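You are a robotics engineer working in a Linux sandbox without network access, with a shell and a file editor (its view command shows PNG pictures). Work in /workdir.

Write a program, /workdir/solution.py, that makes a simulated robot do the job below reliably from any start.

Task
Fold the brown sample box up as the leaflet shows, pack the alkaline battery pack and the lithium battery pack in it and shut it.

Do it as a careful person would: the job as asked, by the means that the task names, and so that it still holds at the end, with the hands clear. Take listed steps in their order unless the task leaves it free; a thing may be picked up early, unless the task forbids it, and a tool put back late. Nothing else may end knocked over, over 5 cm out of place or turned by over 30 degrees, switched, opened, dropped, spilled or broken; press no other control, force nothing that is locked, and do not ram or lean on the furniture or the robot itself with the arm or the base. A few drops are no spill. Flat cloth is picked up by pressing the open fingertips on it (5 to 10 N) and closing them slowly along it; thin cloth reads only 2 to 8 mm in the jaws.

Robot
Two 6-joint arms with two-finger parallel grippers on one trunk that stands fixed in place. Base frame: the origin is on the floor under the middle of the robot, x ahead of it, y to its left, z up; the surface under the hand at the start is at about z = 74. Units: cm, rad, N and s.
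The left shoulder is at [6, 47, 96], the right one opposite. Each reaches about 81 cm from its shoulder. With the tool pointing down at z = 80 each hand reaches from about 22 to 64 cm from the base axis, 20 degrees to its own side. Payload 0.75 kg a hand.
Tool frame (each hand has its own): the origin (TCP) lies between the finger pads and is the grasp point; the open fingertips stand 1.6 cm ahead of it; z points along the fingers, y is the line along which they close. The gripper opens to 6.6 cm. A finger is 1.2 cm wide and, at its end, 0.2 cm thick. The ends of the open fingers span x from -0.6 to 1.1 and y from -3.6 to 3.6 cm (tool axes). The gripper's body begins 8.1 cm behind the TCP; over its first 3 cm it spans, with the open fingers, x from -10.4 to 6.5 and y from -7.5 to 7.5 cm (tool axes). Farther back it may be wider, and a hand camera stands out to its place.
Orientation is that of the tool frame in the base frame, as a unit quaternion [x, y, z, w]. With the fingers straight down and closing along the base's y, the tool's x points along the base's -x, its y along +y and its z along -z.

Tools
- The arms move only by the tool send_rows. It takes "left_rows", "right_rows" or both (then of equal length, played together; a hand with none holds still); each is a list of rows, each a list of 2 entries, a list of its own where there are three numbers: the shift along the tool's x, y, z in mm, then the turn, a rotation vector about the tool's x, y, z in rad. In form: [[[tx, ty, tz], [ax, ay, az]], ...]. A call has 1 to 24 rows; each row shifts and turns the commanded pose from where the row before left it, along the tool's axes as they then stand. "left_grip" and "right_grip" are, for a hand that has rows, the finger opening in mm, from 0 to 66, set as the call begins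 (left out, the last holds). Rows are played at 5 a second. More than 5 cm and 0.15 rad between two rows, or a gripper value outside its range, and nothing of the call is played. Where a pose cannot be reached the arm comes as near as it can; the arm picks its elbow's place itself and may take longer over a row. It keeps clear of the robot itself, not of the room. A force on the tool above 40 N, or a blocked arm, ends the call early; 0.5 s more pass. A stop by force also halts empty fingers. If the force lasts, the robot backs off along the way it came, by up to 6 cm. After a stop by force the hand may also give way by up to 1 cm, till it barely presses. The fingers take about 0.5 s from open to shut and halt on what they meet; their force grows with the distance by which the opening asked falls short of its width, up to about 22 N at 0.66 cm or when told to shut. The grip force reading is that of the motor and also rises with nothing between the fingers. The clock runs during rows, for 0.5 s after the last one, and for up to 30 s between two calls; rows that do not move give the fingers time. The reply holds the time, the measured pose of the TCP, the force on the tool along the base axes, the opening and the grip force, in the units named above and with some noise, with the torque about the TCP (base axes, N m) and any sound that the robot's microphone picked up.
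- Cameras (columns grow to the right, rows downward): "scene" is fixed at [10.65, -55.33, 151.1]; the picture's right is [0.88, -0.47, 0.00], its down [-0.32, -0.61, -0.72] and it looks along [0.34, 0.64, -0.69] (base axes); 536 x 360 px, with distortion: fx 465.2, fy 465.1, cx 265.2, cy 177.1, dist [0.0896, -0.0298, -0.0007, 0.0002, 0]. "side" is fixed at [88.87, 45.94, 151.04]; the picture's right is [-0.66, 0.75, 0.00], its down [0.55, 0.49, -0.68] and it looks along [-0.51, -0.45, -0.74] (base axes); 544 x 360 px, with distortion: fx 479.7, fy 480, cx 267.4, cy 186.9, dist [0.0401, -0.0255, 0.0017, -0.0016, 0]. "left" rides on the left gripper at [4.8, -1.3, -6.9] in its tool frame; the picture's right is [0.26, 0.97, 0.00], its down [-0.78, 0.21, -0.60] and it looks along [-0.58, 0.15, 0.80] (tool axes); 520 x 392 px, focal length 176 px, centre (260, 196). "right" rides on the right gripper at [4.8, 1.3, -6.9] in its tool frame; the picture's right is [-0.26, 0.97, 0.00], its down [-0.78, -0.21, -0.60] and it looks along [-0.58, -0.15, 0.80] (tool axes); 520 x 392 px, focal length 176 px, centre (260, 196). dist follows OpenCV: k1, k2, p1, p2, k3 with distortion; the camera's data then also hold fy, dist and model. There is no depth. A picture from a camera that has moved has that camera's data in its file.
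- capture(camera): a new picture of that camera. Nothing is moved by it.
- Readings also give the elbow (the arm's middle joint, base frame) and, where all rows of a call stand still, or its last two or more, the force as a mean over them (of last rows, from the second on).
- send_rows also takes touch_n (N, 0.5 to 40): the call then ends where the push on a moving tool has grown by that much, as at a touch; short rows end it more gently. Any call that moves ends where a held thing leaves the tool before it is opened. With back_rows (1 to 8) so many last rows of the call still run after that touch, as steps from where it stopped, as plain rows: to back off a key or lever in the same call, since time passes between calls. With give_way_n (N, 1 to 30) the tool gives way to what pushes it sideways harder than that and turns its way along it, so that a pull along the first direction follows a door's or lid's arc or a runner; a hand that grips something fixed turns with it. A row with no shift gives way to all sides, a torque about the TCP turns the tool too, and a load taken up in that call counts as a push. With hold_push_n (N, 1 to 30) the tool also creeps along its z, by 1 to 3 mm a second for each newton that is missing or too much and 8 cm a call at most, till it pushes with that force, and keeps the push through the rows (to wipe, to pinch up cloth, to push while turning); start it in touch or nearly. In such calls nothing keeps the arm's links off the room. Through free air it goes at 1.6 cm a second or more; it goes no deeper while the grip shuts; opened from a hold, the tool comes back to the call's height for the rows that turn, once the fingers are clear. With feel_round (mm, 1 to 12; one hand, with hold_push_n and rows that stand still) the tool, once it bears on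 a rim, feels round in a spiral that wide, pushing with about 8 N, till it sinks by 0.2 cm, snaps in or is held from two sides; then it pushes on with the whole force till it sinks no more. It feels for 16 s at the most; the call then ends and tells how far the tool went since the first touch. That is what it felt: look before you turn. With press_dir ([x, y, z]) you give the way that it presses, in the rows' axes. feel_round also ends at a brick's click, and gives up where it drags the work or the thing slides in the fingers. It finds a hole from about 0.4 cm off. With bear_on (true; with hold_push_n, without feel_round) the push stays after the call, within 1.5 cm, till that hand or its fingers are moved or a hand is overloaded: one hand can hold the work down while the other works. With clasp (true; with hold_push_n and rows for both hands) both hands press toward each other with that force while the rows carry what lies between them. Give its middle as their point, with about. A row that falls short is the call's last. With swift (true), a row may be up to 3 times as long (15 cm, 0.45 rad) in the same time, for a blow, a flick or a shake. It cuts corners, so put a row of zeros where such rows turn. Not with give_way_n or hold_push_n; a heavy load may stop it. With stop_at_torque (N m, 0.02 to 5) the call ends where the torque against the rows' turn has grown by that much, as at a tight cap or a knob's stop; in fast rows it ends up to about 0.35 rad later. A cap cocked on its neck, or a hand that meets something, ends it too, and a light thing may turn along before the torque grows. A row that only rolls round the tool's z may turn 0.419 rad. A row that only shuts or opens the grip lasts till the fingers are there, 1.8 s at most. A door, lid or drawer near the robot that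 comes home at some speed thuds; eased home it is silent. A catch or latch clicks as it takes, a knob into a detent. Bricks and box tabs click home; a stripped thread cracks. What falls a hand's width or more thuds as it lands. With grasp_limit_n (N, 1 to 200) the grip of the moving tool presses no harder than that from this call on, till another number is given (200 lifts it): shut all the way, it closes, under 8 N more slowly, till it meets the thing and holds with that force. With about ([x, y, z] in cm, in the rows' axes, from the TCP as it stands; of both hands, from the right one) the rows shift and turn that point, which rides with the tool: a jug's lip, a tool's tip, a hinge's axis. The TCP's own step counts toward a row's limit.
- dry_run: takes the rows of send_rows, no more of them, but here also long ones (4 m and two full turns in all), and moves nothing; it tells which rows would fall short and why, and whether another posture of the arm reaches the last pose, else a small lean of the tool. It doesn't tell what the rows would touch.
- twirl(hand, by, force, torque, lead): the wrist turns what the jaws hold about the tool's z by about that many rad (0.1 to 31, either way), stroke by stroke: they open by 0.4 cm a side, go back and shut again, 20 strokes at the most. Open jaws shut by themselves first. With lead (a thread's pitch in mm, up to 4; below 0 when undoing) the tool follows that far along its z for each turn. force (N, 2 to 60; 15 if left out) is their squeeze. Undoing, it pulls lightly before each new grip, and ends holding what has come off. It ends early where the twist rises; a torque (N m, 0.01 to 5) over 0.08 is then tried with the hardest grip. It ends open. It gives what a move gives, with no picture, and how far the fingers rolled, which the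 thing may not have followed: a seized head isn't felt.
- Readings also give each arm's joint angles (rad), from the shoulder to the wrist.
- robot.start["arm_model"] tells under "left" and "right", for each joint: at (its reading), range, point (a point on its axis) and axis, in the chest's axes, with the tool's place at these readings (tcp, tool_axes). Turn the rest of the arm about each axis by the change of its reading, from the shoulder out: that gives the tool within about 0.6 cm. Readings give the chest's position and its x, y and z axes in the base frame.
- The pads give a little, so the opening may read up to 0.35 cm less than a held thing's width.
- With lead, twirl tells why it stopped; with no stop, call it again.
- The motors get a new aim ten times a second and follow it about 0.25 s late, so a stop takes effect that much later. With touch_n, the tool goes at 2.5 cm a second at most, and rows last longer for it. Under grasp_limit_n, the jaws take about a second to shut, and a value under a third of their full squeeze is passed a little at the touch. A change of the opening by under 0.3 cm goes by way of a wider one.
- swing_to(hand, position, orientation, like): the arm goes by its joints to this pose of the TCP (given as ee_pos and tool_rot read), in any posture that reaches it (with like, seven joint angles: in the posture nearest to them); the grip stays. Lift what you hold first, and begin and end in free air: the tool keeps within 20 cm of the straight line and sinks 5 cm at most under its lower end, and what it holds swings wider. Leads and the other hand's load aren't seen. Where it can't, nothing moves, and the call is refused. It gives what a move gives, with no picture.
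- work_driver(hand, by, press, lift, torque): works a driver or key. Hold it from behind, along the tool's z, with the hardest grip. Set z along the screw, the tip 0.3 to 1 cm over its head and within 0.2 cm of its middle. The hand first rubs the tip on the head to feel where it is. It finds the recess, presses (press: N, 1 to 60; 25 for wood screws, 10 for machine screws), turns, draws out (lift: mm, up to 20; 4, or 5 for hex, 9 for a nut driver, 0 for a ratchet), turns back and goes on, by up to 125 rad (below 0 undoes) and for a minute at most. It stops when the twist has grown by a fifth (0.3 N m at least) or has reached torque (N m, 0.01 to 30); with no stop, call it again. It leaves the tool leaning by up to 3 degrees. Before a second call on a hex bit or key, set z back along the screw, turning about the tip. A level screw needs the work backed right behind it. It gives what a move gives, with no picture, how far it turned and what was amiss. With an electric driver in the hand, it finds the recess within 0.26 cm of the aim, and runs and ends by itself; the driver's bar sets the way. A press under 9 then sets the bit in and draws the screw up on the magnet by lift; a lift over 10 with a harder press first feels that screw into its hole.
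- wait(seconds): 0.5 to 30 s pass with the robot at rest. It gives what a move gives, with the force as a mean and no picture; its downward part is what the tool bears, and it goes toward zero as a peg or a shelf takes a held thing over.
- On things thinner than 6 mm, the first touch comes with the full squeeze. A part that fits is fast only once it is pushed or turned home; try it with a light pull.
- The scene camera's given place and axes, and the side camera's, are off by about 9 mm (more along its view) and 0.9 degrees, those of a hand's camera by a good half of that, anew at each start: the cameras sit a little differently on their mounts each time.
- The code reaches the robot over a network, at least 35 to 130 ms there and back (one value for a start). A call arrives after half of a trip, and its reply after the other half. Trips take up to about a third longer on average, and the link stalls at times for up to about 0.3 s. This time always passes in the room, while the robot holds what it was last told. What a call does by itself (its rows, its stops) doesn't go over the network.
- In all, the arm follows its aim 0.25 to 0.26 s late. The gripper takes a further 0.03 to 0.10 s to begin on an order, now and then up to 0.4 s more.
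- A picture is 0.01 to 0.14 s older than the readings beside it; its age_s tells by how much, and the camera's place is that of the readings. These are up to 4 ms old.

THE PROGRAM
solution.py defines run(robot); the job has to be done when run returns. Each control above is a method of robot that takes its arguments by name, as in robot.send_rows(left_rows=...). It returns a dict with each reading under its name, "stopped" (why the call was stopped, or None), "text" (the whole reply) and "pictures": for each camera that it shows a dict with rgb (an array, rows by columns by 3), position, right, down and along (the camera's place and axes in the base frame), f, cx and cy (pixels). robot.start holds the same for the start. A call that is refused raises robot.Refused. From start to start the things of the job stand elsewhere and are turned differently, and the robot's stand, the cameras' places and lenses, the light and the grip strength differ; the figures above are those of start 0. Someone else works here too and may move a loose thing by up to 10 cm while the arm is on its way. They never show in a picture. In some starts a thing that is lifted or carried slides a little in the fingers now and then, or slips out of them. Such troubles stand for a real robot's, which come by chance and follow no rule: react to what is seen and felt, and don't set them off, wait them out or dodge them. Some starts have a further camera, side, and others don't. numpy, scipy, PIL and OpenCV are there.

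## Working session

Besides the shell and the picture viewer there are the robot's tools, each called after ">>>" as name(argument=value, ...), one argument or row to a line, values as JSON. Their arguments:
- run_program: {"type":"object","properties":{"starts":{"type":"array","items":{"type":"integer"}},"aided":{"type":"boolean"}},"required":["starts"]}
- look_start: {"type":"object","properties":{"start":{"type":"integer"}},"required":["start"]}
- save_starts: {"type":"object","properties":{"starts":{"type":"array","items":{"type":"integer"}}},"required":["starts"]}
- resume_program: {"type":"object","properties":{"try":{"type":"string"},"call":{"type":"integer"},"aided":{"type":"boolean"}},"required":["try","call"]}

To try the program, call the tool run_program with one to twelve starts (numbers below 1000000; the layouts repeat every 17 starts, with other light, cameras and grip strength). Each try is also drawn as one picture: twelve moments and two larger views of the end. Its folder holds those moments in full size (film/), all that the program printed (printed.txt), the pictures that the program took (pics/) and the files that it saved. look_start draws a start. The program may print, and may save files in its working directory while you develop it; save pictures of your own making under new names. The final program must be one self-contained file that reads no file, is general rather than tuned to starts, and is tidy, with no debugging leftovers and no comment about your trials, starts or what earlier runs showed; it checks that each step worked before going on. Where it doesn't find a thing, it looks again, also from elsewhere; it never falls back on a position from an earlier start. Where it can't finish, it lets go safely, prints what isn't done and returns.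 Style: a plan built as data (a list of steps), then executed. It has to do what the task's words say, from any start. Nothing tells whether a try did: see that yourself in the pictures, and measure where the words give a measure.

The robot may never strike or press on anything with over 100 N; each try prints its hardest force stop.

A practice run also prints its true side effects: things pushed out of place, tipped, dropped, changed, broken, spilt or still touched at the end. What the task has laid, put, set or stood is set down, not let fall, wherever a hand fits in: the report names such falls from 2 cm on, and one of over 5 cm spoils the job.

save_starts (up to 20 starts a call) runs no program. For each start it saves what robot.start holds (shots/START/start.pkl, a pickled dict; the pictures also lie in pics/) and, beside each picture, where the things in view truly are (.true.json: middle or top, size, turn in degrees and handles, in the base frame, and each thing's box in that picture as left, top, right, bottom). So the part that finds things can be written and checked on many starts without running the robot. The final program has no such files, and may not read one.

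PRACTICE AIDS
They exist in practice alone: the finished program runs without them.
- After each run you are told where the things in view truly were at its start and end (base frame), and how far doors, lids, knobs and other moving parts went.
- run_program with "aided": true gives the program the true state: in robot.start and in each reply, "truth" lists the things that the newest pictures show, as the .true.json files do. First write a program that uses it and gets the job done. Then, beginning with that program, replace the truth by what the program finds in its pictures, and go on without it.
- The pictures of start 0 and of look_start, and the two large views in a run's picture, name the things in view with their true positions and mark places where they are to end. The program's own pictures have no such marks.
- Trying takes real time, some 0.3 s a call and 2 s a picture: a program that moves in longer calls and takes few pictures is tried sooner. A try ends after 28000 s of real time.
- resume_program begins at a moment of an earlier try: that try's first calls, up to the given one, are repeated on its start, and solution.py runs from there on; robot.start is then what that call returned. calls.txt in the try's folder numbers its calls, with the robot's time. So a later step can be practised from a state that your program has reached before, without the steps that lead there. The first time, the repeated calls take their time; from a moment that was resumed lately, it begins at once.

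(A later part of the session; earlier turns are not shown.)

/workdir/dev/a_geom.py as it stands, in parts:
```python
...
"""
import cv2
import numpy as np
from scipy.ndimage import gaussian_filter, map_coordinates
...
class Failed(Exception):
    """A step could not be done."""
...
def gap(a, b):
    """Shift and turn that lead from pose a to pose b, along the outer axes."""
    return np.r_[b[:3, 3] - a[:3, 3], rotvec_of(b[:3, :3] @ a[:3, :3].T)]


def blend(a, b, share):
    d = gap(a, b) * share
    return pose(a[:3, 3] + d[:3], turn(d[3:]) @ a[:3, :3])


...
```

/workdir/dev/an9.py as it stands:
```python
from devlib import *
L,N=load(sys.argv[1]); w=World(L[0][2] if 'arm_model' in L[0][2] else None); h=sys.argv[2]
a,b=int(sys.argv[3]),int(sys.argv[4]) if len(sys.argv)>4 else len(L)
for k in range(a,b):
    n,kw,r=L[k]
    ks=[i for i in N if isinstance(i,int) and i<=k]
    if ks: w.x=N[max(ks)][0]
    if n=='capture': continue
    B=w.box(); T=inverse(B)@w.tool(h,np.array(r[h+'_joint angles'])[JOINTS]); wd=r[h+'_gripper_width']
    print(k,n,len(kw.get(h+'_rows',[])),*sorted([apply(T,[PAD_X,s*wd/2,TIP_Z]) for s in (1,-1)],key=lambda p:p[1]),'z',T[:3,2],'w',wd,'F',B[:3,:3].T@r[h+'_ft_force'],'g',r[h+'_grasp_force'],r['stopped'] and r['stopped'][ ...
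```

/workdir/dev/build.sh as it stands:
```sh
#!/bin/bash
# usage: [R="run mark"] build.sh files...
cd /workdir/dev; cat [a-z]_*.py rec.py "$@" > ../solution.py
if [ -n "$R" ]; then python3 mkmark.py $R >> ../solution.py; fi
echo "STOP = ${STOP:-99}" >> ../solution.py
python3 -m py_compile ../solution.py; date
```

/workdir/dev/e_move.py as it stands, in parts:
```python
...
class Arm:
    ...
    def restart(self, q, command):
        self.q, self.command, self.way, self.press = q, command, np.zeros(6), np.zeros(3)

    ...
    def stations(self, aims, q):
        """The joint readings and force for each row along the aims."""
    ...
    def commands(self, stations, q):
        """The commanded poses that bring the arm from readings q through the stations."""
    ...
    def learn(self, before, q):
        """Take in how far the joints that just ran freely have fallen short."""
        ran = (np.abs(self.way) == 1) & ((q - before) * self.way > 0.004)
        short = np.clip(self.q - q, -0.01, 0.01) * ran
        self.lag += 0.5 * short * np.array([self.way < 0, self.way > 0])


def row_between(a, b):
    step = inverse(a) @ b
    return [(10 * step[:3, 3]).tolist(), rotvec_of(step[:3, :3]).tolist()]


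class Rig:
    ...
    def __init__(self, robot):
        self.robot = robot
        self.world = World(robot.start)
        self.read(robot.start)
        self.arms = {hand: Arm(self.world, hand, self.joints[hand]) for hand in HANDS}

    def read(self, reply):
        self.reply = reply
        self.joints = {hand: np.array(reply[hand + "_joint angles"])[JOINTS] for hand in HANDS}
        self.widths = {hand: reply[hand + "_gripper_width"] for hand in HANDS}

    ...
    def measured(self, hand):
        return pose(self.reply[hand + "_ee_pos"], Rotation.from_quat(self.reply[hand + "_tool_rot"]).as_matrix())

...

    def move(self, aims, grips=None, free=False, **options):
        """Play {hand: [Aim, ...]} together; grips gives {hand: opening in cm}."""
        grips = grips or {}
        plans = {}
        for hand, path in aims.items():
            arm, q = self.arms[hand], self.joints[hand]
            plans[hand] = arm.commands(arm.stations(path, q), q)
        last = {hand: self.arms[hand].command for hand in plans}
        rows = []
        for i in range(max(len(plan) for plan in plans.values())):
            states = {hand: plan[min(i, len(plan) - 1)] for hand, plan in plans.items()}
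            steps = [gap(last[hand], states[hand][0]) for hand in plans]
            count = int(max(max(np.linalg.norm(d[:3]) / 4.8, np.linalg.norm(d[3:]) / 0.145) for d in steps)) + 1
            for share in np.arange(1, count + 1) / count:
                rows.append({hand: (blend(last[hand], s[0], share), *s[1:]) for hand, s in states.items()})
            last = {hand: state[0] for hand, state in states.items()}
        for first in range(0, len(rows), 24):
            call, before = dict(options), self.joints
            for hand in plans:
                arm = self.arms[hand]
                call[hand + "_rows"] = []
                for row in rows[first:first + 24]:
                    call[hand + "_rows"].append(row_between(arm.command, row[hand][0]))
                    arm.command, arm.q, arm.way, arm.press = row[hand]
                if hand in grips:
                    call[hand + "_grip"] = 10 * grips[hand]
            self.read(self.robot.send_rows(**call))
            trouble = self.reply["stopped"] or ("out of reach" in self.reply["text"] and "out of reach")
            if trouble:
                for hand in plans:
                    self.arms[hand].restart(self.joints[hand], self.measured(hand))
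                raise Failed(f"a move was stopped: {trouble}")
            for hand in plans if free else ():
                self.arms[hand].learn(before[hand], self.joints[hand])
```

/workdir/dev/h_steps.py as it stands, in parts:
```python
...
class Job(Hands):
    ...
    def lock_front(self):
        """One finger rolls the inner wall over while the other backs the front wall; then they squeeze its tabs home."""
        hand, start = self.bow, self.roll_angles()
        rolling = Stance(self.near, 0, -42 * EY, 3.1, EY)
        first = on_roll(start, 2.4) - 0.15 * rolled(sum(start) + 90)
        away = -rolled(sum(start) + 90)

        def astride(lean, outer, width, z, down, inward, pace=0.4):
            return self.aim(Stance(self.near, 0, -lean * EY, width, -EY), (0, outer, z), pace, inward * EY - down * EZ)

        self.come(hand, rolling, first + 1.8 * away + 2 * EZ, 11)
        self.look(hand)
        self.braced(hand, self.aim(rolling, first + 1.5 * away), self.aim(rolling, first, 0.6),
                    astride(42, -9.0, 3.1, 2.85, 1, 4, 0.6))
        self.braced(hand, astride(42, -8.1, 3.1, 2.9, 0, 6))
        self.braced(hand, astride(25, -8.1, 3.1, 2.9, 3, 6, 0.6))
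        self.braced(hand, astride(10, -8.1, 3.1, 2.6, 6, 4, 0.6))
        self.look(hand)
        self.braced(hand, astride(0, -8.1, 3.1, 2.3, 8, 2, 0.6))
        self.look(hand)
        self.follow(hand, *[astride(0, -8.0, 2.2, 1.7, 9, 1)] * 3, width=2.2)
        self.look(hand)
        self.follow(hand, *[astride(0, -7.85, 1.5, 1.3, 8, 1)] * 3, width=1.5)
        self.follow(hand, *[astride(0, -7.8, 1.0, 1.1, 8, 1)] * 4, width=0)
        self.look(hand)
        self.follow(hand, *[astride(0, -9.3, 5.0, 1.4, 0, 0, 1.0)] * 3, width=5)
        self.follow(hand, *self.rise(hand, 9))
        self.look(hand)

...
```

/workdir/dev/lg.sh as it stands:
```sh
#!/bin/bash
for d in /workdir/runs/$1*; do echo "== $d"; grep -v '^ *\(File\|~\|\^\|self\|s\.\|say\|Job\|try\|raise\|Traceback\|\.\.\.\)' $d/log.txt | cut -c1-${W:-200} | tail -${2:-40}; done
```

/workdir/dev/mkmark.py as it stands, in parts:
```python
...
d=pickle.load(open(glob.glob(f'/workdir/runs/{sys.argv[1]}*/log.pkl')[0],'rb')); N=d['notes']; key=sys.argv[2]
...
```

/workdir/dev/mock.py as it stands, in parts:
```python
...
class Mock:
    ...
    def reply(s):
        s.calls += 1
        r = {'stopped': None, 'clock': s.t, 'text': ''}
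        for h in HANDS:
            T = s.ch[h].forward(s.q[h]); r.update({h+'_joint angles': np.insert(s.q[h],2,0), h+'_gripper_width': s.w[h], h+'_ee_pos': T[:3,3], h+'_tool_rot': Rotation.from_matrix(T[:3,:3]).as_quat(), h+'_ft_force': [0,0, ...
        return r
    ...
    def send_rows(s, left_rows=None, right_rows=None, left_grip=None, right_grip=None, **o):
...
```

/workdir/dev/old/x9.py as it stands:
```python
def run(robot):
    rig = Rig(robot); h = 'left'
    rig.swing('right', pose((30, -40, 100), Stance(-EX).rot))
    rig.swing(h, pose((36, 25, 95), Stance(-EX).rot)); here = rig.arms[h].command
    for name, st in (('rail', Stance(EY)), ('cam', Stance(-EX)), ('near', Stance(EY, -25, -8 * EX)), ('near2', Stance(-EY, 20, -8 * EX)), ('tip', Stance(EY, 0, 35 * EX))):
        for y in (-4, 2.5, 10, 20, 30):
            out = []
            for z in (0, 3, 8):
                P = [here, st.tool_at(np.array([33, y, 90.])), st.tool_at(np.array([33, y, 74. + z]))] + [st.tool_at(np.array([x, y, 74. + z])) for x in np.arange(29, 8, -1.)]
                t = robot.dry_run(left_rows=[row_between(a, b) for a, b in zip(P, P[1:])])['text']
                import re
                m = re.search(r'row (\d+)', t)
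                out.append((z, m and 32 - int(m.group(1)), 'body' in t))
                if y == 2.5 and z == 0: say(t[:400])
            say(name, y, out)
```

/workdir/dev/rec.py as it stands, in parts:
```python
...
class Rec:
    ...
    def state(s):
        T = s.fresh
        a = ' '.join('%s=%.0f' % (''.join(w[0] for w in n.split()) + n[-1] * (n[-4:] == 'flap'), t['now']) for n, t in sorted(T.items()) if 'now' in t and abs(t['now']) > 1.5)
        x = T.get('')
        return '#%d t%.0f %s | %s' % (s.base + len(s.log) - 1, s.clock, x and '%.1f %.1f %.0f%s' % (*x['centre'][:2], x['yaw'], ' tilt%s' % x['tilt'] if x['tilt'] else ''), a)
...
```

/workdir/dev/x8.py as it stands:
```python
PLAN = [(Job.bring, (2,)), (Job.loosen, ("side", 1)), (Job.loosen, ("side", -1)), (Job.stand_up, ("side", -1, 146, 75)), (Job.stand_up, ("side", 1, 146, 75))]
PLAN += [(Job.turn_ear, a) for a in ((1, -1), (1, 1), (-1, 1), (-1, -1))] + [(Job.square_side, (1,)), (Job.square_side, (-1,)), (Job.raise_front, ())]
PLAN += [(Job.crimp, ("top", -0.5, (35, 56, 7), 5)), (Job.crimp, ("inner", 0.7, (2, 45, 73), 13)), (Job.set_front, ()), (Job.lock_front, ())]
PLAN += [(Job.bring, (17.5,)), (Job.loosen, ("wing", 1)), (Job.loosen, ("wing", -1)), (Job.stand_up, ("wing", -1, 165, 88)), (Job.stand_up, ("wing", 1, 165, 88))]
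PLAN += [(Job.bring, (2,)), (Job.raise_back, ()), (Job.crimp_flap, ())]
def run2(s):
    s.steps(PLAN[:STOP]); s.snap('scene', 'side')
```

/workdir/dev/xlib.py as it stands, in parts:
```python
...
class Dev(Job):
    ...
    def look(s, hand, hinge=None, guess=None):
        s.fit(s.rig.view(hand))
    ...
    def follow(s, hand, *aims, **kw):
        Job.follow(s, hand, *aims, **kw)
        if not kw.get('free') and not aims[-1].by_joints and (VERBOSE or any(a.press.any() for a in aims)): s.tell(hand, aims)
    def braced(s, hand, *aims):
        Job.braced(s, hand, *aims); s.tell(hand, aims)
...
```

>>> resume_program(
  try="029_start6",
  call=177,
  aided=true,
)

```text
start 6: the program ran to its end; ended at 494 s after 44 calls; force stops 0; side effects: sample box is still touched; sample box front is still touched; sample box inner is still touched; picture: runs/032_start6/film.png
truly, at the start (base frame, cm): brown sample box middle [43.4, -2.2, 74.1], turned -176.0 degrees; alkaline battery pack middle [34.4, 30.0, 74.9], turned 106.0 degrees; brown sample box inside top [43.4, -2.4, 74.3], turned -176.0 degrees; lithium battery pack middle [49.7, 22.7, 74.9], turned 64.0 degrees; brown sample box right side middle [33.4, -2.9, 74.1], turned to 0.0 degrees (shut 90.0, open 0.0); brown sample box right front ear middle [32.7, 6.6, 74.1], turned to 0.0 degrees (shut 90.0, open 0.0); brown sample box right back ear middle [34.1, -12.3, 74.1], turned to 0.0 degrees (shut 90.0, open 0.0); brown sample box front wall middle [42.7, 7.3, 74.1], turned to -0.0 degrees (shut 90.0, open 0.0); brown sample box back wall middle [44.1, -11.7, 74.1], turned to -0.0 degrees (shut 90.0, open 0.0); brown sample box wall top middle [42.6, 9.5, 74.1], turned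 to 0.0 degrees (shut 90.0, open 0.0); brown sample box inner wall middle [42.4, 11.6, 74.1], turned to 0.0 degrees (shut 90.0, open 0.0); brown sample box left side middle [53.4, -1.5, 74.1], turned to 0.0 degrees (shut 90.0, open 0.0); brown sample box right lid wing middle [35.7, -21.6, 74.1], turned to 0.0 degrees (shut 90.0, open 0.0); yellow t-shirt middle [61.5, 42.0, 75.1], its own corners (two of the hem, then the upper outer ends) [[73.5, 44.4, 75.3], [73.3, 37.8, 74.9], [64.7, 35.0, 74.9], [64.8, 49.2, 75.1]], the middle of its top edge [74.0, 42.2, 74.8], 27% lying open; brown sample box lid middle [44.8, -20.7, 74.1], turned to -0.0 degrees (shut 90.0, open 0.0); brown sample box left front ear middle [52.7, 8.1, 74.1], turned to 0.0 degrees (shut 90.0, open 0.0)
truly, at the end (base frame, cm): brown sample box middle [37.0, 0.3, 74.1], turned -177.0 degrees; alkaline battery pack middle [34.4, 30.0, 74.9], turned 106.0 degrees; brown sample box inside top [37.0, 0.1, 74.3], turned -177.0 degrees; lithium battery pack middle [49.7, 22.7, 74.9], turned 64.0 degrees; brown sample box inner wall middle [36.7, 6.7, 76.6], turned to 100.4 degrees (shut 90.0, open 0.0); brown sample box front wall middle [36.6, 8.0, 76.0], turned to 88.8 degrees (shut 90.0, open 0.0); brown sample box wall top middle [36.6, 7.7, 78.1], turned to 55.8 degrees (shut 90.0, open 0.0); brown sample box back wall middle [37.5, -9.2, 74.2], turned to 0.3 degrees (shut 90.0, open 0.0); brown sample box right front ear middle [30.8, 7.2, 75.9], turned to 92.7 degrees (shut 90.0, open 0.0); brown sample box right back ear middle [31.5, -7.3, 75.9], turned to 90.5 degrees (shut 90.0, open 0.0); brown sample box left front ear middle [42.6, 7.9, 76.2], turned to 90.0 degrees (shut 90.0, open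 0.0); brown sample box left back ear middle [43.6, -6.9, 76.1], turned to 85.0 degrees (shut 90.0, open 0.0); brown sample box right side middle [28.9, -0.2, 76.0], turned to 91.8 degrees (shut 90.0, open 0.0); brown sample box left side middle [45.3, 0.7, 76.0], turned to 85.1 degrees (shut 90.0, open 0.0); brown sample box lid middle [38.0, -18.2, 74.2], turned to -0.3 degrees (shut 90.0, open 0.0); brown sample box right lid wing middle [29.0, -19.0, 74.2], turned to 1.0 degrees (shut 90.0, open 0.0)
truly, parts that move: brown sample box right side turns from 90 (shut) to 0 (open) degrees: 0 at the start, 0 to 92.2 on the way, 91.8 at the end; brown sample box right front ear turns from 90 (shut) to 0 (open) degrees: 0 at the start, 0 to 100.3 on the way, 92.7 at the end; brown sample box right back ear turns from 90 (shut) to 0 (open) degrees: 0 at the start, 0 to 90.6 on the way, 90.5 at the end; brown sample box front wall turns from 90 (shut) to 0 (open) degrees: -0 at the start, -0.2 to 91.1 on the way, 88.8 at the end; brown sample box back wall turns from 90 (shut) to 0 (open) degrees: -0 at the start, -0 to 1.8 on the way, 0.3 at the end; brown sample box wall top turns from 90 (shut) to 0 (open) degrees: 0 at the start, 0 to 60.8 on the way, 55.8 at the end; brown sample box inner wall turns from 90 (shut) to 0 (open) degrees: 0 at the start, 0 to 100.4 on the way, 100.4 at the end; brown sample box left side turns from 90 (shut) to 0 (open) degrees: 0 at the start, 0 to 85.1 on the way, 85.1 at the end
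ove was stopped: stopped in row 4 (left hand): the held thing left the tool; the commanded pose is now the measured one
```

```bash
cd /workdir/dev; W=150 ./lg.sh 032 200 | grep -v '^   look' | sed -n '/STEP 14/,$p'; python3 an9.py 032 left 34
```

```text
STEP 14 set_front ()
  l -0.0 -9.5 0.8 e -0.1 0.1 0.2 F -0 -2 13 #205 t464 37.0 -0.2 -177 | fw=13 iw=38 lbe=85 lfe=88 ls=82 rbe=90 rfe=92 rs=92 wt=33
  l -0.0 -8.6 0.8 e 0.1 0.6 0.3 F 5 -11 5 #206 t465 37.0 -0.1 -177 | fw=21 iw=38 lbe=85 lfe=88 ls=82 rbe=90 rfe=92 rs=92 wt=33
  l 0.0 -5.1 3.9 e 0.0 -0.0 -0.2 F 9 -15 1 #207 t469 37.0 0.0 -177 tilt2 | bw=2 fw=84 iw=38 lbe=85 lfe=88 ls=82 rbe=90 rfe=92 rs=92 wt=33
  l 0.0 -9.9 6.6 e 0.1 -0.1 -0.3 F 1 1 -7 #209 t478 37.0 0.0 -177 | fw=48 iw=38 lbe=85 lfe=88 ls=82 rbe=90 rfe=92 rs=92 wt=33
MARK 15 #210 t478 37.0 0.0 -177 | fw=48 iw=38 lbe=85 lfe=88 ls=82 rbe=90 rfe=92 rs=92 wt=33
STEP 15 lock_front ()
  l 0.0 -7.8 3.9 e -0.1 0.2 0.2 F 5 -8 7 #214 t486 37.0 0.1 -177 | fw=72 iw=53 lbe=85 lfe=88 ls=82 rbe=90 rfe=92 rs=92 wt=41
  l 0.0 -6.9 3.9 e -0.0 0.2 0.1 F 8 -12 5 #215 t487 37.0 0.2 -177 | fw=91 iw=45 lbe=85 lfe=93 ls=82 rbe=90 rfe=92 rs=92 wt=33
  l 0.0 -6.7 3.6 e -0.1 0.2 0.0 F 6 -11 6 #216 t488 37.0 0.2 -177 | fw=91 iw=54 lbe=85 lfe=95 ls=82 rbe=90 rfe=99 rs=92 wt=42
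  l 0.0 -6.6 2.9 e -0.1 0.1 -0.1 F 6 -11 6 #217 t490 37.0 0.2 -177 | fw=91 iw=69 lbe=85 lfe=96 ls=82 rbe=90 rfe=100 rs=92 wt=51
  l 0.0 -6.5 2.3 e 0.2 0.3 -0.3 F 5 -8 8 #219 t492 37.0 0.2 -177 | fw=89 iw=87 lbe=85 lfe=91 ls=83 rbe=90 rfe=93 rs=92 wt=51
<run_path>.Failed: a move was stopped: stopped in row 4 (left hand): the held thing left the tool; the commanded pose is now the measured one

34 send_rows 13 [ -0.07 -16.16   7.87] [ -0.06 -11.68  11.83] z [-0.    0.66 -0.75] w 5.98 F [-8.54  6.47 -5.2 ] g 0.1 None []
35 send_rows 2 [ -0.07 -13.07   6.58] [ -0.06 -10.77   8.64] z [-0.01  0.67 -0.75] w 3.09 F [ 6.75 -3.79  3.2 ] g 0.1 None []
37 send_rows 9 [-0.07 -8.81  3.01] [-0.08 -6.49  5.12] z [-0.01  0.67 -0.74] w 3.13 F [ 5.28 -8.12  6.8 ] g 1.2 None []
38 send_rows 2 [-0.02 -7.88  2.98] [-0.02 -5.56  5.09] z [-0.    0.67 -0.74] w 3.13 F [  7.52 -12.11   5.19] g 1.4 None []
39 send_rows 6 [-0.14 -7.92  2.92] [-0.14 -5.09  4.27] z [-0.    0.43 -0.9 ] w 3.13 F [  6.27 -10.96   6.3 ] g 1.5 None []
40 send_rows 5 [-0.08 -7.97  2.46] [-0.08 -4.94  3.03] z [-0.    0.18 -0.98] w 3.09 F [  5.67 -11.04   6.3 ] g 0.7 None []
42 send_rows 4 [ 0.15 -7.81  1.96] [ 0.18 -4.68  1.98] z [-0.    0.01 -1.  ] w 3.13 F [ 4.82 -8.43  7.6 ] g 2.2 None []
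44 send_rows 4 [ 0.35 -7.8   1.34] [ 0.38 -5.62  1.33] z [ 0. -0. -1.] w 2.18 F [-1.61  1.78  1.6 ] g 1.6 stopped in row 4 (left hand):  []
```

```bash
cd /workdir/dev; python3 - <<'E'
import re
s=open('h_steps.py').read()
a=s.index('        self.braced(hand, astride(42, -8.1, 3.1, 2.9, 0, 6))'); b=s.index('        self.follow(hand, *[astride(0, -9.3')
s=s[:a]+'''        self.braced(hand, astride(42, -8.3, 3.1, 2.9, 0, 4))
        self.braced(hand, astride(28, -8.25, 3.1, 2.9, 3, 4, 0.6))
        self.follow(hand, *[astride(28, -8.2, 2.2, 2.9, 8, 3)] * 3, width=2.2)
        self.braced(hand, astride(12, -8.1, 2.2, 2.7, 13, 1, 0.6))
        self.braced(hand, astride(0, -8.0, 2.2, 2.4, 14, 0, 0.6))
        self.follow(hand, *[astride(0, -7.9, 1.5, 2.1, 14, 0)] * 3, width=1.5)
        self.follow(hand, *[astride(0, -7.85, 1.0, 1.9, 12, 0)] * 4, width=0)
        self.look(hand)
        self.follow(hand, *[astride(0, -8.0, 1.4, 1.1, 4, 0)] * 4, width=1.4)
        self.follow(hand, *[astride(0, -7.85, 1.0, 0.9, 8, 0)] * 4, width=0)
        self.look(hand)
'''+s[b:]
open('h_steps.py','w').write(s)
s=open('e_move.py').read()
a=s.index('    def move(self')
s=s[:a]+'''    def move(self, aims, grips=None, free=False, **options):
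        """Play {hand: [Aim, ...]} together; grips gives {hand: opening in cm}."""
        plans = {hand: self.arms[hand].commands(self.arms[hand].stations(path, self.joints[hand]), self.joints[hand])
                 for hand, path in aims.items()}
        rows = [{hand: plan[min(i, len(plan) - 1)] for hand, plan in plans.items()}
                for i in range(max(len(plan) for plan in plans.values()))]
        options.update({hand + "_grip": 10 * width for hand, width in (grips or {}).items()})
        while rows:
            before, rows = self.joints, self.shortened(rows)
            rows = rows[self.play(rows[:24], options):]
            for hand in plans if free else ():
                self.arms[hand].learn(before[hand], self.joints[hand])

    def shortened(self, rows):
        """The same rows, with those that are too long cut up."""
        last, out = {hand: self.arms[hand].command for hand in rows[0]}, []
        for row in rows:
            steps = [gap(last[hand], state[0]) for hand, state in row.items()]
            count = int(max(max(np.linalg.norm(d[:3]) / 4.8, np.linalg.norm(d[3:]) / 0.145) for d in steps)) + 1
            for share in np.arange(1, count + 1) / count:
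                out.append({hand: (blend(last[hand], state[0], share), *state[1:]) for hand, state in row.items()})
            last = {hand: state[0] for hand, state in row.items()}
        return out

    def play(self, rows, options):
        """Send rows and tell how many were done. Card that slides out between the fingers only interrupts them."""
        call = dict(options)
        for hand in rows[0]:
            arm = self.arms[hand]
            call[hand + "_rows"] = []
            for row in rows:
                call[hand + "_rows"].append(row_between(arm.command, row[hand][0]))
                arm.command, arm.q, arm.way, arm.press = row[hand]
        self.read(self.robot.send_rows(**call))
        trouble = self.reply["stopped"] or ("out of reach" in self.reply["text"] and "out of reach")
        if not trouble:
            return len(rows)
        for hand in rows[0]:
            self.arms[hand].restart(self.joints[hand], self.measured(hand))
        row = re.search(r"row (\\d+).*left the tool", trouble)
        if row is None or self.carrying:
            raise Failed(f"a move was stopped: {trouble}")
        return min(int(row[1]), len(rows)) - 1
'''
s=s.replace("        self.robot = robot\n","        self.robot, self.carrying = robot, False\n")
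open('e_move.py','w').write(s)
s=open('a_geom.py').read().replace("import cv2\n","import re\n\nimport cv2\n")
open('a_geom.py','w').write(s)
E
cat rec.py mock.py; STOP=16 R="029 12" ./build.sh xlib.py x8.py
```

```text
import pickle, traceback, builtins, base64
RESUME = None
np.set_printoptions(precision=2, suppress=True, linewidth=200)
LOGF = open('log.txt', 'w')
def say(*a):
    builtins.print(*a, file=LOGF, flush=True)
class Rec:
    """development wrapper: logs every call"""
    def __init__(s, robot):
        s._r = robot; s.start = robot.start; s.Refused = robot.Refused; s.log = [('start', {}, s._slim(robot.start))]; s.notes = {}; s.truth = {}; s.clock = 0; s.base = 0; s._t(robot.start)
    def _t(s, r):
        s.clock = r.get('clock', s.clock)
        s.fresh = {t['name'].replace('brown sample box', '').strip(): t for t in r.get('truth', [])}
        s.truth.update(s.fresh)
    def _slim(s, r):
        o = {k: v for k, v in r.items() if k not in ('pictures',)}
        o['pictures'] = {c: dict(p) for c, p in r.get('pictures', {}).items()}
        for p in o['pictures'].values():
            p['rgb'] = cv2.imencode('.png', p['rgb'])[1]
        return o
    def __getattr__(s, n):
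        def f(**kw):
            r = getattr(s._r, n)(**kw); s.log.append((n, kw, s._slim(r))); s._t(r); return r
        return f
    def save(s):
        pickle.dump({'log': s.log, 'notes': s.notes}, open('log.pkl', 'wb'))
    def state(s):
        T = s.fresh
        a = ' '.join('%s=%.0f' % (''.join(w[0] for w in n.split()) + n[-1] * (n[-4:] == 'flap'), t['now']) for n, t in sorted(T.items()) if 'now' in t and abs(t['now']) > 1.5)
        x = T.get('')
        return '#%d t%.0f %s | %s' % (s.base + len(s.log) - 1, s.clock, x and '%.1f %.1f %.0f%s' % (*x['centre'][:2], x['yaw'], ' tilt%s' % x['tilt'] if x['tilt'] else ''), a)
TRUE_NAME = {'front wall': 'front', 'wall top': 'top', 'inner wall': 'inner', 'back wall': 'back', 'lid': 'lid', 'lid flap': 'flap'}
for _n, _s in (('right', 1), ('left', -1)):
    TRUE_NAME.update({_n + ' side': ('side', _s), _n + ' lid wing': ('wing', _s), _n + ' front ear': ('ear', _s, -1), _n + ' back ear': ('ear', _s, 1)})
def true_box(T):
    t = T['']; yaw = np.radians(t['yaw']); c = np.array(t['centre'][:2])
    return c[0], c[1], yaw
from clear import *
import json
def truth(s):
    T={}
    for f in glob.glob(f'/workdir/shots/{s}/pics/*.true.json'):
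        T.update({t['name']:t for t in json.load(open(f))['things']})
    return T
class Mock:
    class Refused(Exception): pass
    def __init__(s, n):
        s.start = pickle.load(open(f'/workdir/shots/{n}/start.pkl','rb')); s.ch = {h: Chain(s.start,h) for h in HANDS}
        s.q = {h: np.array(s.start[h+'_joint angles'])[JOINTS] for h in HANDS}; s.cmd = {h: s.ch[h].forward(s.q[h]) for h in HANDS}
        s.w = {h: 6.6 for h in HANDS}; s.t = 0; s.job = None; s.worst = {}; s.calls = 0; s.frames=[]
    def reply(s):
        s.calls += 1
        r = {'stopped': None, 'clock': s.t, 'text': ''}
        for h in HANDS:
            T = s.ch[h].forward(s.q[h]); r.update({h+'_joint angles': np.insert(s.q[h],2,0), h+'_gripper_width': s.w[h], h+'_ee_pos': T[:3,3], h+'_tool_rot': Rotation.from_matrix(T[:3,:3]).as_quat(), h+'_ft_force': [0,0,0], h+'_grasp_force': 0})
        return r
    def note(s, k, v, info):
        if k not in s.worst or v < s.worst[k][0]: s.worst[k] = (round(float(v),1), str(info), s.calls)
    def check(s):
        if s.job is None: return
        w = s.job.world; B = inverse(w.box()); S = {}
        for h in HANDS:
            T, P, _ = s.ch[h].links(s.q[h]); S[h] = spheres(h, B@T, s.w[h], apply(B,P))
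            s.note(h[0]+'reach', 60.6-np.linalg.norm(P[4]-P[1]), ''); s.note(h[0]+'lim', np.degrees(np.minimum(s.q[h]-s.ch[h].low, s.ch[h].high-s.q[h]).min()), np.degrees(s.q[h]).round())
            s.note(h[0]+'wrist', np.degrees(abs(s.q[h][4])), '')
        for h in HANDS:
            P = apply(w.box(), S[h][0]); s.note(h[0]+'plate', (np.hypot(np.maximum(P[:,0]-17.6,0), np.maximum(P[:,2]-83.5,0))-S[h][1]).min(), '')
        s.note('hands', *between(S['left'], S['right'])); C = cloud(w.angles())
        for h in HANDS: s.note(h[0]+'box', *to_box(S[h], C, ('tip','f1','f2')))
    def send_rows(s, left_rows=None, right_rows=None, left_grip=None, right_grip=None, **o):
        for h, g in (('left', left_grip), ('right', right_grip)):
            if g is not None: assert 0 <= g <= 66, g; s.w[h] = g/10
        n = len(left_rows or right_rows); assert n <= 24
        for i in range(n):
            for h, rows in (('left', left_rows), ('right', right_rows)):
                if rows:
                    a, b = map(np.array, rows[i]); assert np.linalg.norm(a) <= 50 and np.linalg.norm(b) <= .15
                    s.cmd[h] = s.cmd[h]@pose(a/10, turn(b)); s.q[h], m = s.ch[h].solve(s.cmd[h], s.q[h])
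            s.t += .2
            if i % 2 or i == n-1: s.check()
        s.t += .6; return s.reply()
    def swing_to(s, hand, position, orientation, like):
        s.cmd[hand] = pose(position, Rotation.from_quat(orientation).as_matrix()); s.q[hand] = s.ch[hand].solve(s.cmd[hand], np.array(like)[JOINTS])[0]; s.t += 2; return s.reply()
    def wait(s, seconds): s.t += seconds; return s.reply()
Arm.lead = lambda self, q, way, press: 0*q
import devlib; devlib.say = lambda *a: None
say = lambda *a: None
class MJob(Job):
    class r:
        state=lambda: ''
    def snap(self, *a): pass
    def look(self, hand, hinge=None, guess=None):
        self.rig.robot.t += .3
        if hinge: self.world.expect(hinge, guess, 1)
def report(m, name):
    print(name, 't=%.0f'%m.t, ' '.join('%s:%s%s'%(k,v[0],'('+v[1]+'#%d)'%v[2] if v[1] and v[0]<lim else '') for k,v in m.worst.items() for lim in [{'reach':3,'lim':12,'wrist':15,'box':1.5,'ands':2.5,'plate':2}[k[1:]]] if v[0]<lim or k=='hands')); m.worst = {}
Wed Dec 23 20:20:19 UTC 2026resume at call 177
```

>>> resume_program(
  try="029_start6",
  call=177,
  aided=true,
)

```text
start 6: the program ran to its end; ended at 508 s after 56 calls; force stops 0; side effects: none; picture: runs/033_start6/film.png
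truly, at the start (base frame, cm): brown sample box middle [43.4, -2.2, 74.1], turned -176.0 degrees; alkaline battery pack middle [34.4, 30.0, 74.9], turned 106.0 degrees; brown sample box inside top [43.4, -2.4, 74.3], turned -176.0 degrees; lithium battery pack middle [49.7, 22.7, 74.9], turned 64.0 degrees; brown sample box right side middle [33.4, -2.9, 74.1], turned to 0.0 degrees (shut 90.0, open 0.0); brown sample box right front ear middle [32.7, 6.6, 74.1], turned to 0.0 degrees (shut 90.0, open 0.0); brown sample box right back ear middle [34.1, -12.3, 74.1], turned to 0.0 degrees (shut 90.0, open 0.0); brown sample box front wall middle [42.7, 7.3, 74.1], turned to -0.0 degrees (shut 90.0, open 0.0); brown sample box back wall middle [44.1, -11.7, 74.1], turned to -0.0 degrees (shut 90.0, open 0.0); brown sample box wall top middle [42.6, 9.5, 74.1], turned to 0.0 degrees (shut 90.0, open 0.0); brown sample box inner wall middle [42.4, 11.6, 74.1], turned to 0.0 degrees (shut 90.0, open 0.0); brown sample box left side middle [53.4, -1.5, 74.1], turned to 0.0 degrees (shut 90.0, open 0.0); brown sample box right lid wing middle [35.7, -21.6, 74.1], turned to 0.0 degrees (shut 90.0, open 0.0); yellow t-shirt middle [61.5, 42.0, 75.1], its own corners (two of the hem, then the upper outer ends) [[73.5, 44.4, 75.3], [73.3, 37.8, 74.9], [64.7, 35.0, 74.9], [64.8, 49.2, 75.1]], the middle of its top edge [74.0, 42.2, 74.8], 27% lying open; brown sample box lid middle [44.8, -20.7, 74.1], turned to -0.0 degrees (shut 90.0, open 0.0); brown sample box left front ear middle [52.7, 8.1, 74.1], turned to 0.0 degrees (shut 90.0, open 0.0)
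truly, at the end (base frame, cm): brown sample box middle [37.4, -0.1, 74.2], turned -179.0 degrees; alkaline battery pack middle [34.4, 30.0, 74.9], turned 106.0 degrees; brown sample box inside top [37.4, -0.2, 74.3], turned -179.0 degrees; lithium battery pack middle [49.7, 22.7, 74.9], turned 64.0 degrees; brown sample box back wall middle [37.6, -9.6, 74.2], turned to -0.1 degrees (shut 90.0, open 0.0); brown sample box right back ear middle [31.6, -7.5, 75.9], turned to 90.4 degrees (shut 90.0, open 0.0); brown sample box left back ear middle [43.8, -7.5, 76.3], turned to 84.9 degrees (shut 90.0, open 0.0); brown sample box inner wall middle [37.3, 8.3, 78.6], turned to 65.8 degrees (shut 90.0, open 0.0); brown sample box wall top middle [37.3, 9.9, 77.4], turned to 35.1 degrees (shut 90.0, open 0.0); brown sample box front wall middle [37.3, 8.8, 75.6], turned to 51.5 degrees (shut 90.0, open 0.0); brown sample box right side middle [29.3, -0.2, 76.0], turned to 91.6 degrees (shut 90.0, open 0.0); brown sample box left front ear middle [43.5, 7.4, 76.3], turned to 87.7 degrees (shut 90.0, open 0.0); brown sample box left side middle [45.8, 0.1, 76.0], turned to 82.2 degrees (shut 90.0, open 0.0); brown sample box right front ear middle [31.5, 7.2, 75.9], turned to 89.5 degrees (shut 90.0, open 0.0); brown sample box lid middle [37.7, -18.6, 74.1], turned to 0.1 degrees (shut 90.0, open 0.0); brown sample box right lid wing middle [28.6, -19.0, 74.2], turned to 1.0 degrees (shut 90.0, open 0.0)
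truly, parts that move: brown sample box right side turns from 90 (shut) to 0 (open) degrees: 0 at the start, 0 to 92.2 on the way, 91.6 at the end; brown sample box right front ear turns from 90 (shut) to 0 (open) degrees: 0 at the start, 0 to 92.7 on the way, 89.5 at the end; brown sample box right back ear turns from 90 (shut) to 0 (open) degrees: 0 at the start, 0 to 90.6 on the way, 90.4 at the end; brown sample box front wall turns from 90 (shut) to 0 (open) degrees: -0 at the start, -0.2 to 90.6 on the way, 51.5 at the end; brown sample box back wall turns from 90 (shut) to 0 (open) degrees: -0 at the start, -0.1 to 1.7 on the way, -0.1 at the end; brown sample box wall top turns from 90 (shut) to 0 (open) degrees: 0 at the start, 0 to 65.9 on the way, 35.1 at the end; brown sample box inner wall turns from 90 (shut) to 0 (open) degrees: 0 at the start, 0 to 118.2 on the way, 65.8 at the end; brown sample box left side turns from 90 (shut) to 0 (open) degrees: 0 at the start, 0 to 87.3 on the way, 82.2 at the end
```

```bash
cd /workdir/dev; W=150 ./lg.sh 033 200 | grep -v '^   look' | sed -n '/STEP 15/,$p'; python3 an9.py 033 left 37
```

```text
STEP 15 lock_front ()
  l -0.0 -7.8 3.9 e -0.1 0.2 0.1 F 5 -9 6 #214 t488 37.0 -0.1 -177 | fw=72 iw=54 lbe=85 lfe=88 ls=82 rbe=90 rfe=92 rs=92 wt=41
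  l -0.0 -7.1 3.9 e -0.0 0.2 0.1 F 6 -10 4 #215 t489 37.0 -0.1 -177 | fw=85 iw=48 lbe=85 lfe=88 ls=82 rbe=90 rfe=92 rs=92 wt=35
  l -0.0 -6.9 3.6 e -0.1 0.3 -0.1 F 5 -9 4 #216 t490 37.0 -0.1 -177 | fw=89 iw=56 lbe=85 lfe=92 ls=82 rbe=90 rfe=92 rs=92 wt=44
  l -0.0 -7.2 3.4 e 0.1 0.2 -0.1 F -8 7 -2 #217 t492 37.0 -0.1 -177 | fw=85 iw=68 lbe=85 lfe=88 ls=82 rbe=90 rfe=93 rs=92 wt=54
  l -0.0 -7.0 2.9 e 0.1 -0.1 0.3 F 7 -7 8 #220 t495 37.0 0.0 -177 | fw=85 iw=75 lbe=85 lfe=88 ls=84 rbe=90 rfe=93 rs=92 wt=54
  l -0.0 -6.9 2.4 e 0.1 -0.2 0.1 F 7 -8 6 #221 t496 37.0 0.0 -177 | fw=87 iw=87 lbe=85 lfe=89 ls=85 rbe=90 rfe=93 rs=92 wt=60
  l -0.0 -7.1 2.1 e 0.1 -0.2 0.0 F 9 -8 8 #223 t498 37.0 0.0 -177 | fw=89 iw=102 lbe=85 lfe=89 ls=86 rbe=90 rfe=90 rs=92 wt=62
  l -0.0 -7.3 1.9 e 0.1 -0.2 -0.0 F 2 2 12 #224 t500 37.0 0.0 -177 | fw=90 iw=114 lbe=85 lfe=90 ls=87 rbe=90 rfe=90 rs=92 wt=66
  l 0.0 -7.3 1.1 e -0.3 0.3 0.5 F 6 -9 4 #226 t503 37.3 0.0 -179 | fw=89 iw=108 lbe=85 lfe=89 ls=86 rbe=90 rfe=90 rs=92 wt=58
  l 0.0 -7.4 0.9 e -0.4 0.3 0.7 F -4 6 12 #227 t504 37.3 -0.2 -179 | fw=91 iw=118 lbe=85 lfe=90 ls=87 rbe=90 rfe=90 rs=92 wt=61
  l 0.0 -6.8 1.4 e -0.5 0.1 1.0 F 9 -13 1 #229 t506 37.4 -0.1 -179 tilt1 | fw=63 iw=66 lbe=85 lfe=88 ls=82 rbe=90 rfe=90 rs=92 wt=35
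  l -0.5 -6.8 9.1 e -0.3 0.2 1.0 F 1 0 -6 #230 t508 37.4 -0.1 -179 | fw=52 iw=66 lbe=85 lfe=88 ls=82 rbe=90 rfe=90 rs=92 wt=35
MARK 16 #231 t508 37.4 -0.1 -179 | fw=52 iw=66 lbe=85 lfe=88 ls=82 rbe=90 rfe=90 rs=92 wt=35
37 send_rows 9 [-0.11 -8.79  2.89] [-0.12 -6.46  4.99] z [-0.01  0.67 -0.74] w 3.13 F [ 4.85 -8.9   6.4 ] g 1.4 None []
38 send_rows 2 [-0.04 -8.07  2.96] [-0.05 -5.75  5.06] z [-0.    0.67 -0.74] w 3.13 F [  5.91 -10.04   4.5 ] g 1.3 None []
39 send_rows 5 [-0.12 -7.92  2.78] [-0.14 -5.21  4.25] z [-0.    0.48 -0.88] w 3.09 F [ 5.36 -8.72  3.9 ] g 0.8 None []
40 send_rows 4 [ 0.1  -8.05  2.75] [ 0.1  -6.07  3.8 ] z [ 0.    0.47 -0.88] w 2.24 F [-8.22  7.13 -2.2 ] g 1.5 None []
41 send_rows 5 [ 0.22 -7.97  2.28] [ 0.2  -5.91  3.25] z [ 0.    0.43 -0.9 ] w 2.28 F [-7.87  8.42  0.  ] g 2.7 stopped in row 3 (left hand):  []
42 send_rows 4 [ 0.21 -8.12  2.81] [ 0.2  -5.98  3.46] z [ 0.    0.29 -0.96] w 2.24 F [-7.09  7.99  1.4 ] g 2.2 stopped in row 4 (left hand):  []
43 send_rows 1 [ 0.09 -8.26  2.95] [ 0.08 -6.07  3.43] z [ 0.    0.21 -0.98] w 2.24 F [ 6.65 -6.57  7.6 ] g 1.8 None []
44 send_rows 4 [ 0.1  -8.17  2.5 ] [ 0.11 -5.93  2.51] z [-0.    0.01 -1.  ] w 2.24 F [ 6.8  -7.88  5.8 ] g 1.0 None []
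45 send_rows 4 [ 0.14 -8.2   2.25] [ 0.14 -6.33  2.25] z [-0. -0. -1.] w 1.87 F [-2.29  2.79  1.6 ] g 1.5 stopped in row 4 (left hand):  []
46 send_rows 1 [ 0.11 -8.09  2.13] [ 0.12 -6.53  2.12] z [ 0.   -0.01 -1.  ] w 1.56 F [ 8.59 -7.95  8.4 ] g 2.9 None []
47 send_rows 4 [ 0.07 -7.93  1.9 ] [ 0.07 -7.11  1.89] z [ 0.01 -0.   -1.  ] w 0.82 F [ 1.78  1.93 11.8 ] g 33.5 None []
49 send_rows 6 [-0.35 -7.79  1.61] [-0.34 -6.29  1.62] z [-0.01  0.01 -1.  ] w 1.5 F [ 6.25 -8.76  3.9 ] g 4.4 None []
50 send_rows 6 [-0.44 -7.5   1.63] [-0.43 -6.68  1.65] z [-0.01  0.01 -1.  ] w 0.82 F [-4.05  6.17 12.1 ] g 20.6 None []
52 send_rows 4 [-0.49 -9.28  2.36] [-0.5  -4.21  2.42] z [-0.01  0.01 -1.  ] w 5.07 F [  8.55 -13.2    1.1 ] g 0.9 None []
53 send_rows 5 [-0.75 -9.08 10.01] [-0.75 -4.01 10.18] z [-0.02  0.03 -1.  ] w 5.07 F [ 0.61  0.38 -5.5 ] g 0.1 None []
```

```bash
cd /workdir/dev; W=140 ./lg.sh 028 300 | grep -v '^   look' | cut -c1-130 | sed 's/ 3[0-9]\.[0-9] -\?[0-9]*\.[0-9] -\?1[78][0-9]//' ; W=140 ./lg.sh 029 300 | grep -v '^   look' | sed -n '1,/STEP 11/p'
```

```text
== /workdir/runs/028_start6
STEP 3 raise_side (-1,)
  r -0.0 2.5 0.6 e -0.1 0.1 -0.1 F -2 -5 19 #53 t111 | ls=16 rs=22
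  l -10.4 -3.2 0.7 e -0.0 0.1 0.1 F 7 -6 7 #57 t120 | ls=16 rs=22
  l -9.5 -3.2 0.7 e 0.6 -0.1 0.2 F -22 9 -2 #58 t121 | ls=17 rs=22
  l -3.2 -3.2 1.7 e -0.5 -0.1 0.8 F -4 -3 15 #60 t128 | lbe=-5 lfe=-5 ls=137 rs=22
  l -9.7 -3.2 7.8 e 0.1 -0.1 -0.6 F -0 -0 -6 #62 t137 | lfe=-2 ls=82 rs=22
MARK 4 #63 t137 | lfe=-2 ls=82 rs=22
STEP 4 raise_side (1,)
  r -4.3 2.8 0.6 e 0.0 0.1 -0.1 F -4 -7 19 #67 t147 40.6 1.5 -175 | lfe=-2 ls=82 rs=22
  l 10.3 -3.2 1.0 e 0.2 0.1 0.0 F 3 -5 4 #72 t160 40.6 1.4 -175 | lfe=-2 ls=82 rs=22
  l 9.4 -3.2 1.0 e -0.0 0.1 0.2 F 15 -7 7 #73 t161 40.3 0.7 -176 | lfe=-2 ls=82 rs=25
  l 3.2 -3.2 1.7 e 0.4 0.1 0.8 F 16 -20 25 #75 t168 40.8 0.9 -178 | lfe=-2 ls=82 rbe=-22 rfe=-22 rs=145
  l 9.7 -3.2 7.8 e 0.0 -0.1 -0.5 F 0 -1 -7 #77 t176 40.9 0.9 -178 | lfe=-2 ls=82 rbe=-39 rfe=-39 rs=92
MARK 5 #78 t176 40.9 0.9 -178 | lfe=-2 ls=82 rbe=-39 rfe=-39 rs=92
STEP 5 turn_ear (1, -1)
  l 3.5 -5.3 1.3 e 0.3 0.1 -0.0 F 6 -9 3 #86 t202 40.8 0.9 -177 | ls=82 rbe=-39 rfe=158 rs=83
  l 3.6 -9.6 7.6 e 0.2 -0.3 -0.4 F 1 0 -8 #88 t209 40.8 1.0 -178 | ls=82 rbe=-38 rfe=93 rs=81
MARK 6 #89 t209 40.8 1.0 -178 | ls=82 rbe=-38 rfe=93 rs=81
STEP 6 turn_ear (-1, -1)
  r 3.4 2.3 0.6 e 0.2 0.6 -0.1 F -8 -6 12 #93 t220 | ls=82 rbe=-38 rfe=93 rs=81
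  l -3.5 -5.3 1.3 e -0.3 0.0 0.1 F 9 -9 3 #99 t234 | lfe=150 ls=74 rbe=-38 rfe=93 rs=81
  l -3.6 -9.6 7.6 e 0.2 -0.1 -0.3 F 1 0 -7 #101 t241 | lfe=88 ls=72 rbe=-38 rfe=93 rs=81
MARK 7 #102 t241 | lfe=88 ls=72 rbe=-38 rfe=93 rs=81
STEP 7 turn_ear (-1, 1)
  l 0.0 -2.5 0.6 e -0.1 0.0 -0.0 F -4 4 17 #109 t257 | lfe=88 ls=72 rbe=-38 rfe=93 rs=81
  r -3.5 5.3 1.3 e -0.3 0.0 0.1 F 11 8 3 #115 t271 | lbe=145 lfe=88 ls=70 rbe=-38 rfe=93 rs=81
  r -3.6 9.6 7.6 e -0.1 0.2 -0.1 F 2 -0 -5 #117 t279 | lbe=85 lfe=88 ls=70 rbe=-38 rfe=93 rs=81
MARK 8 #118 t279 | lbe=85 lfe=88 ls=70 rbe=-38 rfe=93 rs=81
STEP 8 turn_ear (1, 1)
  l -3.1 -2.3 0.5 e 0.3 -0.1 0.0 F 2 1 20 #122 t289 40.1 0.1 -178 | lbe=85 lfe=88 ls=70 rbe=-38 rfe=92 rs=81
  r 3.5 5.3 1.3 e 0.2 -0.4 0.0 F 5 8 4 #127 t303 40.1 0.1 -178 | lbe=85 lfe=88 ls=70 rbe=155 rfe=92 rs=83
  r 3.6 9.6 7.6 e -0.0 -0.1 -0.1 F -2 -3 -5 #129 t311 40.1 0.1 -178 | lbe=85 lfe=88 ls=70 rbe=91 rfe=92 rs=81
MARK 9 #130 t311 40.1 0.1 -178 | lbe=85 lfe=88 ls=70 rbe=91 rfe=92 rs=81
STEP 9 raise_front ()
  r -0.0 4.0 0.6 e -0.1 -0.2 -0.1 F 0 0 20 #137 t326 40.1 0.2 -178 | lbe=85 lfe=88 ls=70 rbe=91 rfe=92 rs=81
  l -0.0 -14.0 0.4 e 0.1 -0.1 0.1 F 2 -2 13 #141 t334 40.1 0.2 -178 | lbe=85 lfe=88 ls=70 rbe=91 rfe=92 rs=81
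  l -0.0 -13.2 0.4 e 0.1 0.4 0.2 F 9 -20 11 #142 t335 | lbe=85 lfe=88 ls=70 rbe=91 rfe=92 rs=81
  l -0.0 -10.4 6.3 e 0.1 0.4 -0.2 F 8 -12 1 #143 t338 | fw=39 iw=10 lbe=85 lfe=88 ls=70 rbe=91 rfe=92 rs=81 wt=11
  l 0.0 -14.5 6.4 e 0.2 -0.0 -0.2 F 0 -0 -7 #145 t344 | fw=18 lbe=85 lfe=88 ls=70 rbe=91 rfe=92 rs=81
  l 0.0 -13.8 2.1 e 0.1 -0.0 -0.1 F -1 1 4 #150 t349 | fw=18 lbe=85 lfe=88 ls=70 rbe=91 rfe=92 rs=81
  l 0.0 -12.9 2.1 e 0.4 0.5 0.1 F 7 -6 2 #151 t350 | fw=18 lbe=85 lfe=88 ls=70 rbe=91 rfe=92 rs=81
  l 0.0 -5.3 7.5 e 0.2 0.2 0.0 F 9 -11 2 #152 t354 | fw=87 iw=5 lbe=85 lfe=88 ls=70 rbe=91 rfe=92 rs=81 wt=7
  l 0.0 -13.9 8.6 e 0.0 -0.2 -0.2 F 1 1 -6 #154 t362 | fw=44 lbe=85 lfe=88 ls=70 rbe=91 rfe=92 rs=81
MARK 10 #155 t362 | fw=44 lbe=85 lfe=88 ls=70 rbe=91 rfe=92 rs=81
STEP 10 raise_front ()
MARK 11 #155 t362 | fw=44 lbe=85 lfe=88 ls=70 rbe=91 rfe=92 rs=81
STEP 11 crimp_front ()
  r -0.0 5.5 0.7 e -0.2 -0.1 -0.2 F -3 -5 17 #159 t370 | fw=44 lbe=85 lfe=88 ls=70 rbe=91 rfe=92 rs=81
  l 0.0 -10.9 3.8 e 0.0 -0.1 -0.1 F 6 -6 4 #163 t374 | fw=44 lbe=85 lfe=88 ls=70 rbe=91 rfe=92 rs=81
  l 0.0 -10.9 3.8 e -0.0 0.2 -0.0 F 2 -4 3 #164 t375 | fw=47 iw=6 lbe=85 lfe=88 ls=70 rbe=91 rfe=92 rs=81 wt=6
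  l 0.0 -12.4 1.5 e 0.5 0.7 -0.5 F 6 -5 6 #165 t378 | fw=4 iw=105 lbe=85 lfe=88 ls=70 rbe=91 rfe=92 rs=81 wt=9
  l -0.0 -11.9 2.6 e 0.4 0.4 -0.2 F -8 15 -3 #168 t386 | fw=22 iw=71 lbe=85 lfe=88 ls=70 rbe=91 rfe=92 rs=81 wt=3
  l 0.0 -11.4 8.1 e 0.1 -0.2 -0.1 F -1 -1 -5 #169 t388 | fw=22 iw=62 lbe=85 lfe=88 ls=70 rbe=91 rfe=92 rs=81
MARK 12 #170 t388 | fw=22 iw=62 lbe=85 lfe=88 ls=70 rbe=91 rfe=92 rs=81
STEP 12 lock_front ()
  l -0.0 -7.5 4.3 e 0.1 -0.3 -0.1 F 5 -9 9 #174 t396 | fw=74 iw=96 lbe=85 lfe=103 ls=71 rbe=91 rfe=92 rs=81 wt=7
  l -0.0 -7.6 3.3 e -0.0 0.4 0.6 F 5 -4 16 #175 t398 | fw=83 iw=95 lbe=85 lfe=116 ls=74 rbe=91 rfe=92 rs=81 wt=7
  l -0.0 -7.5 2.5 e 0.0 0.8 1.2 F 7 -1 20 #176 t399 | fw=90 iw=94 lbe=85 lfe=128 ls=79 rbe=91 rfe=92 rs=81 wt=7
  l -0.0 -7.2 2.1 e -0.0 0.8 1.8 F 10 -11 24 #177 t401 | fw=94 iw=93 lbe=85 lfe=137 ls=84 rbe=91 rfe=119 rs=81 wt=8
  l -0.0 -7.4 1.8 e -0.2 0.9 2.3 F 12 -15 26 #179 t404 | fw=94 iw=97 lbe=85 lfe=135 ls=84 rbe=91 rfe=120 rs=81 wt=4
  l -0.0 -7.3 1.4 e -0.1 0.9 2.7 F 15 -21 29 #180 t406 | fw=94 iw=98 lbe=85 lfe=135 ls=84 rbe=91 rfe=120 rs=81 wt=3
<run_path>.Failed: a move was stopped: stopped in row 8 (left hand): the force on the tool passed its limit at 44 N (the readings 

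== /workdir/runs/029_start6
STEP 9 square_side (1,)
  r 0.0 2.5 0.6 e -0.1 -0.0 -0.0 F 2 1 21 #137 t326 40.2 0.3 -178 | lbe=85 lfe=88 ls=70 rbe=91 rfe=92 rs=81
  r 2.4 2.4 0.5 e 0.2 0.3 -0.0 F -9 -7 10 #138 t329 37.7 0.0 -177 | lbe=85 lfe=88 ls=70 rbe=91 rfe=92 rs=81
  l 7.5 -3.2 7.3 e 0.3 -0.2 -0.5 F 0 -0 -6 #143 t343 37.7 -0.1 -177 | lbe=85 lfe=88 ls=70 rbe=91 rfe=92 rs=92
MARK 10 #144 t343 37.7 -0.1 -177 | lbe=85 lfe=88 ls=70 rbe=91 rfe=92 rs=92
STEP 10 square_side (-1,)
  l -7.5 -3.2 7.3 e 0.0 -0.1 -0.5 F -0 0 -5 #151 t364 37.6 -0.1 -177 | lbe=85 lfe=88 ls=82 rbe=91 rfe=92 rs=92
MARK 11 #152 t364 37.6 -0.1 -177 | lbe=85 lfe=88 ls=82 rbe=91 rfe=92 rs=92
STEP 11 raise_front ()
```

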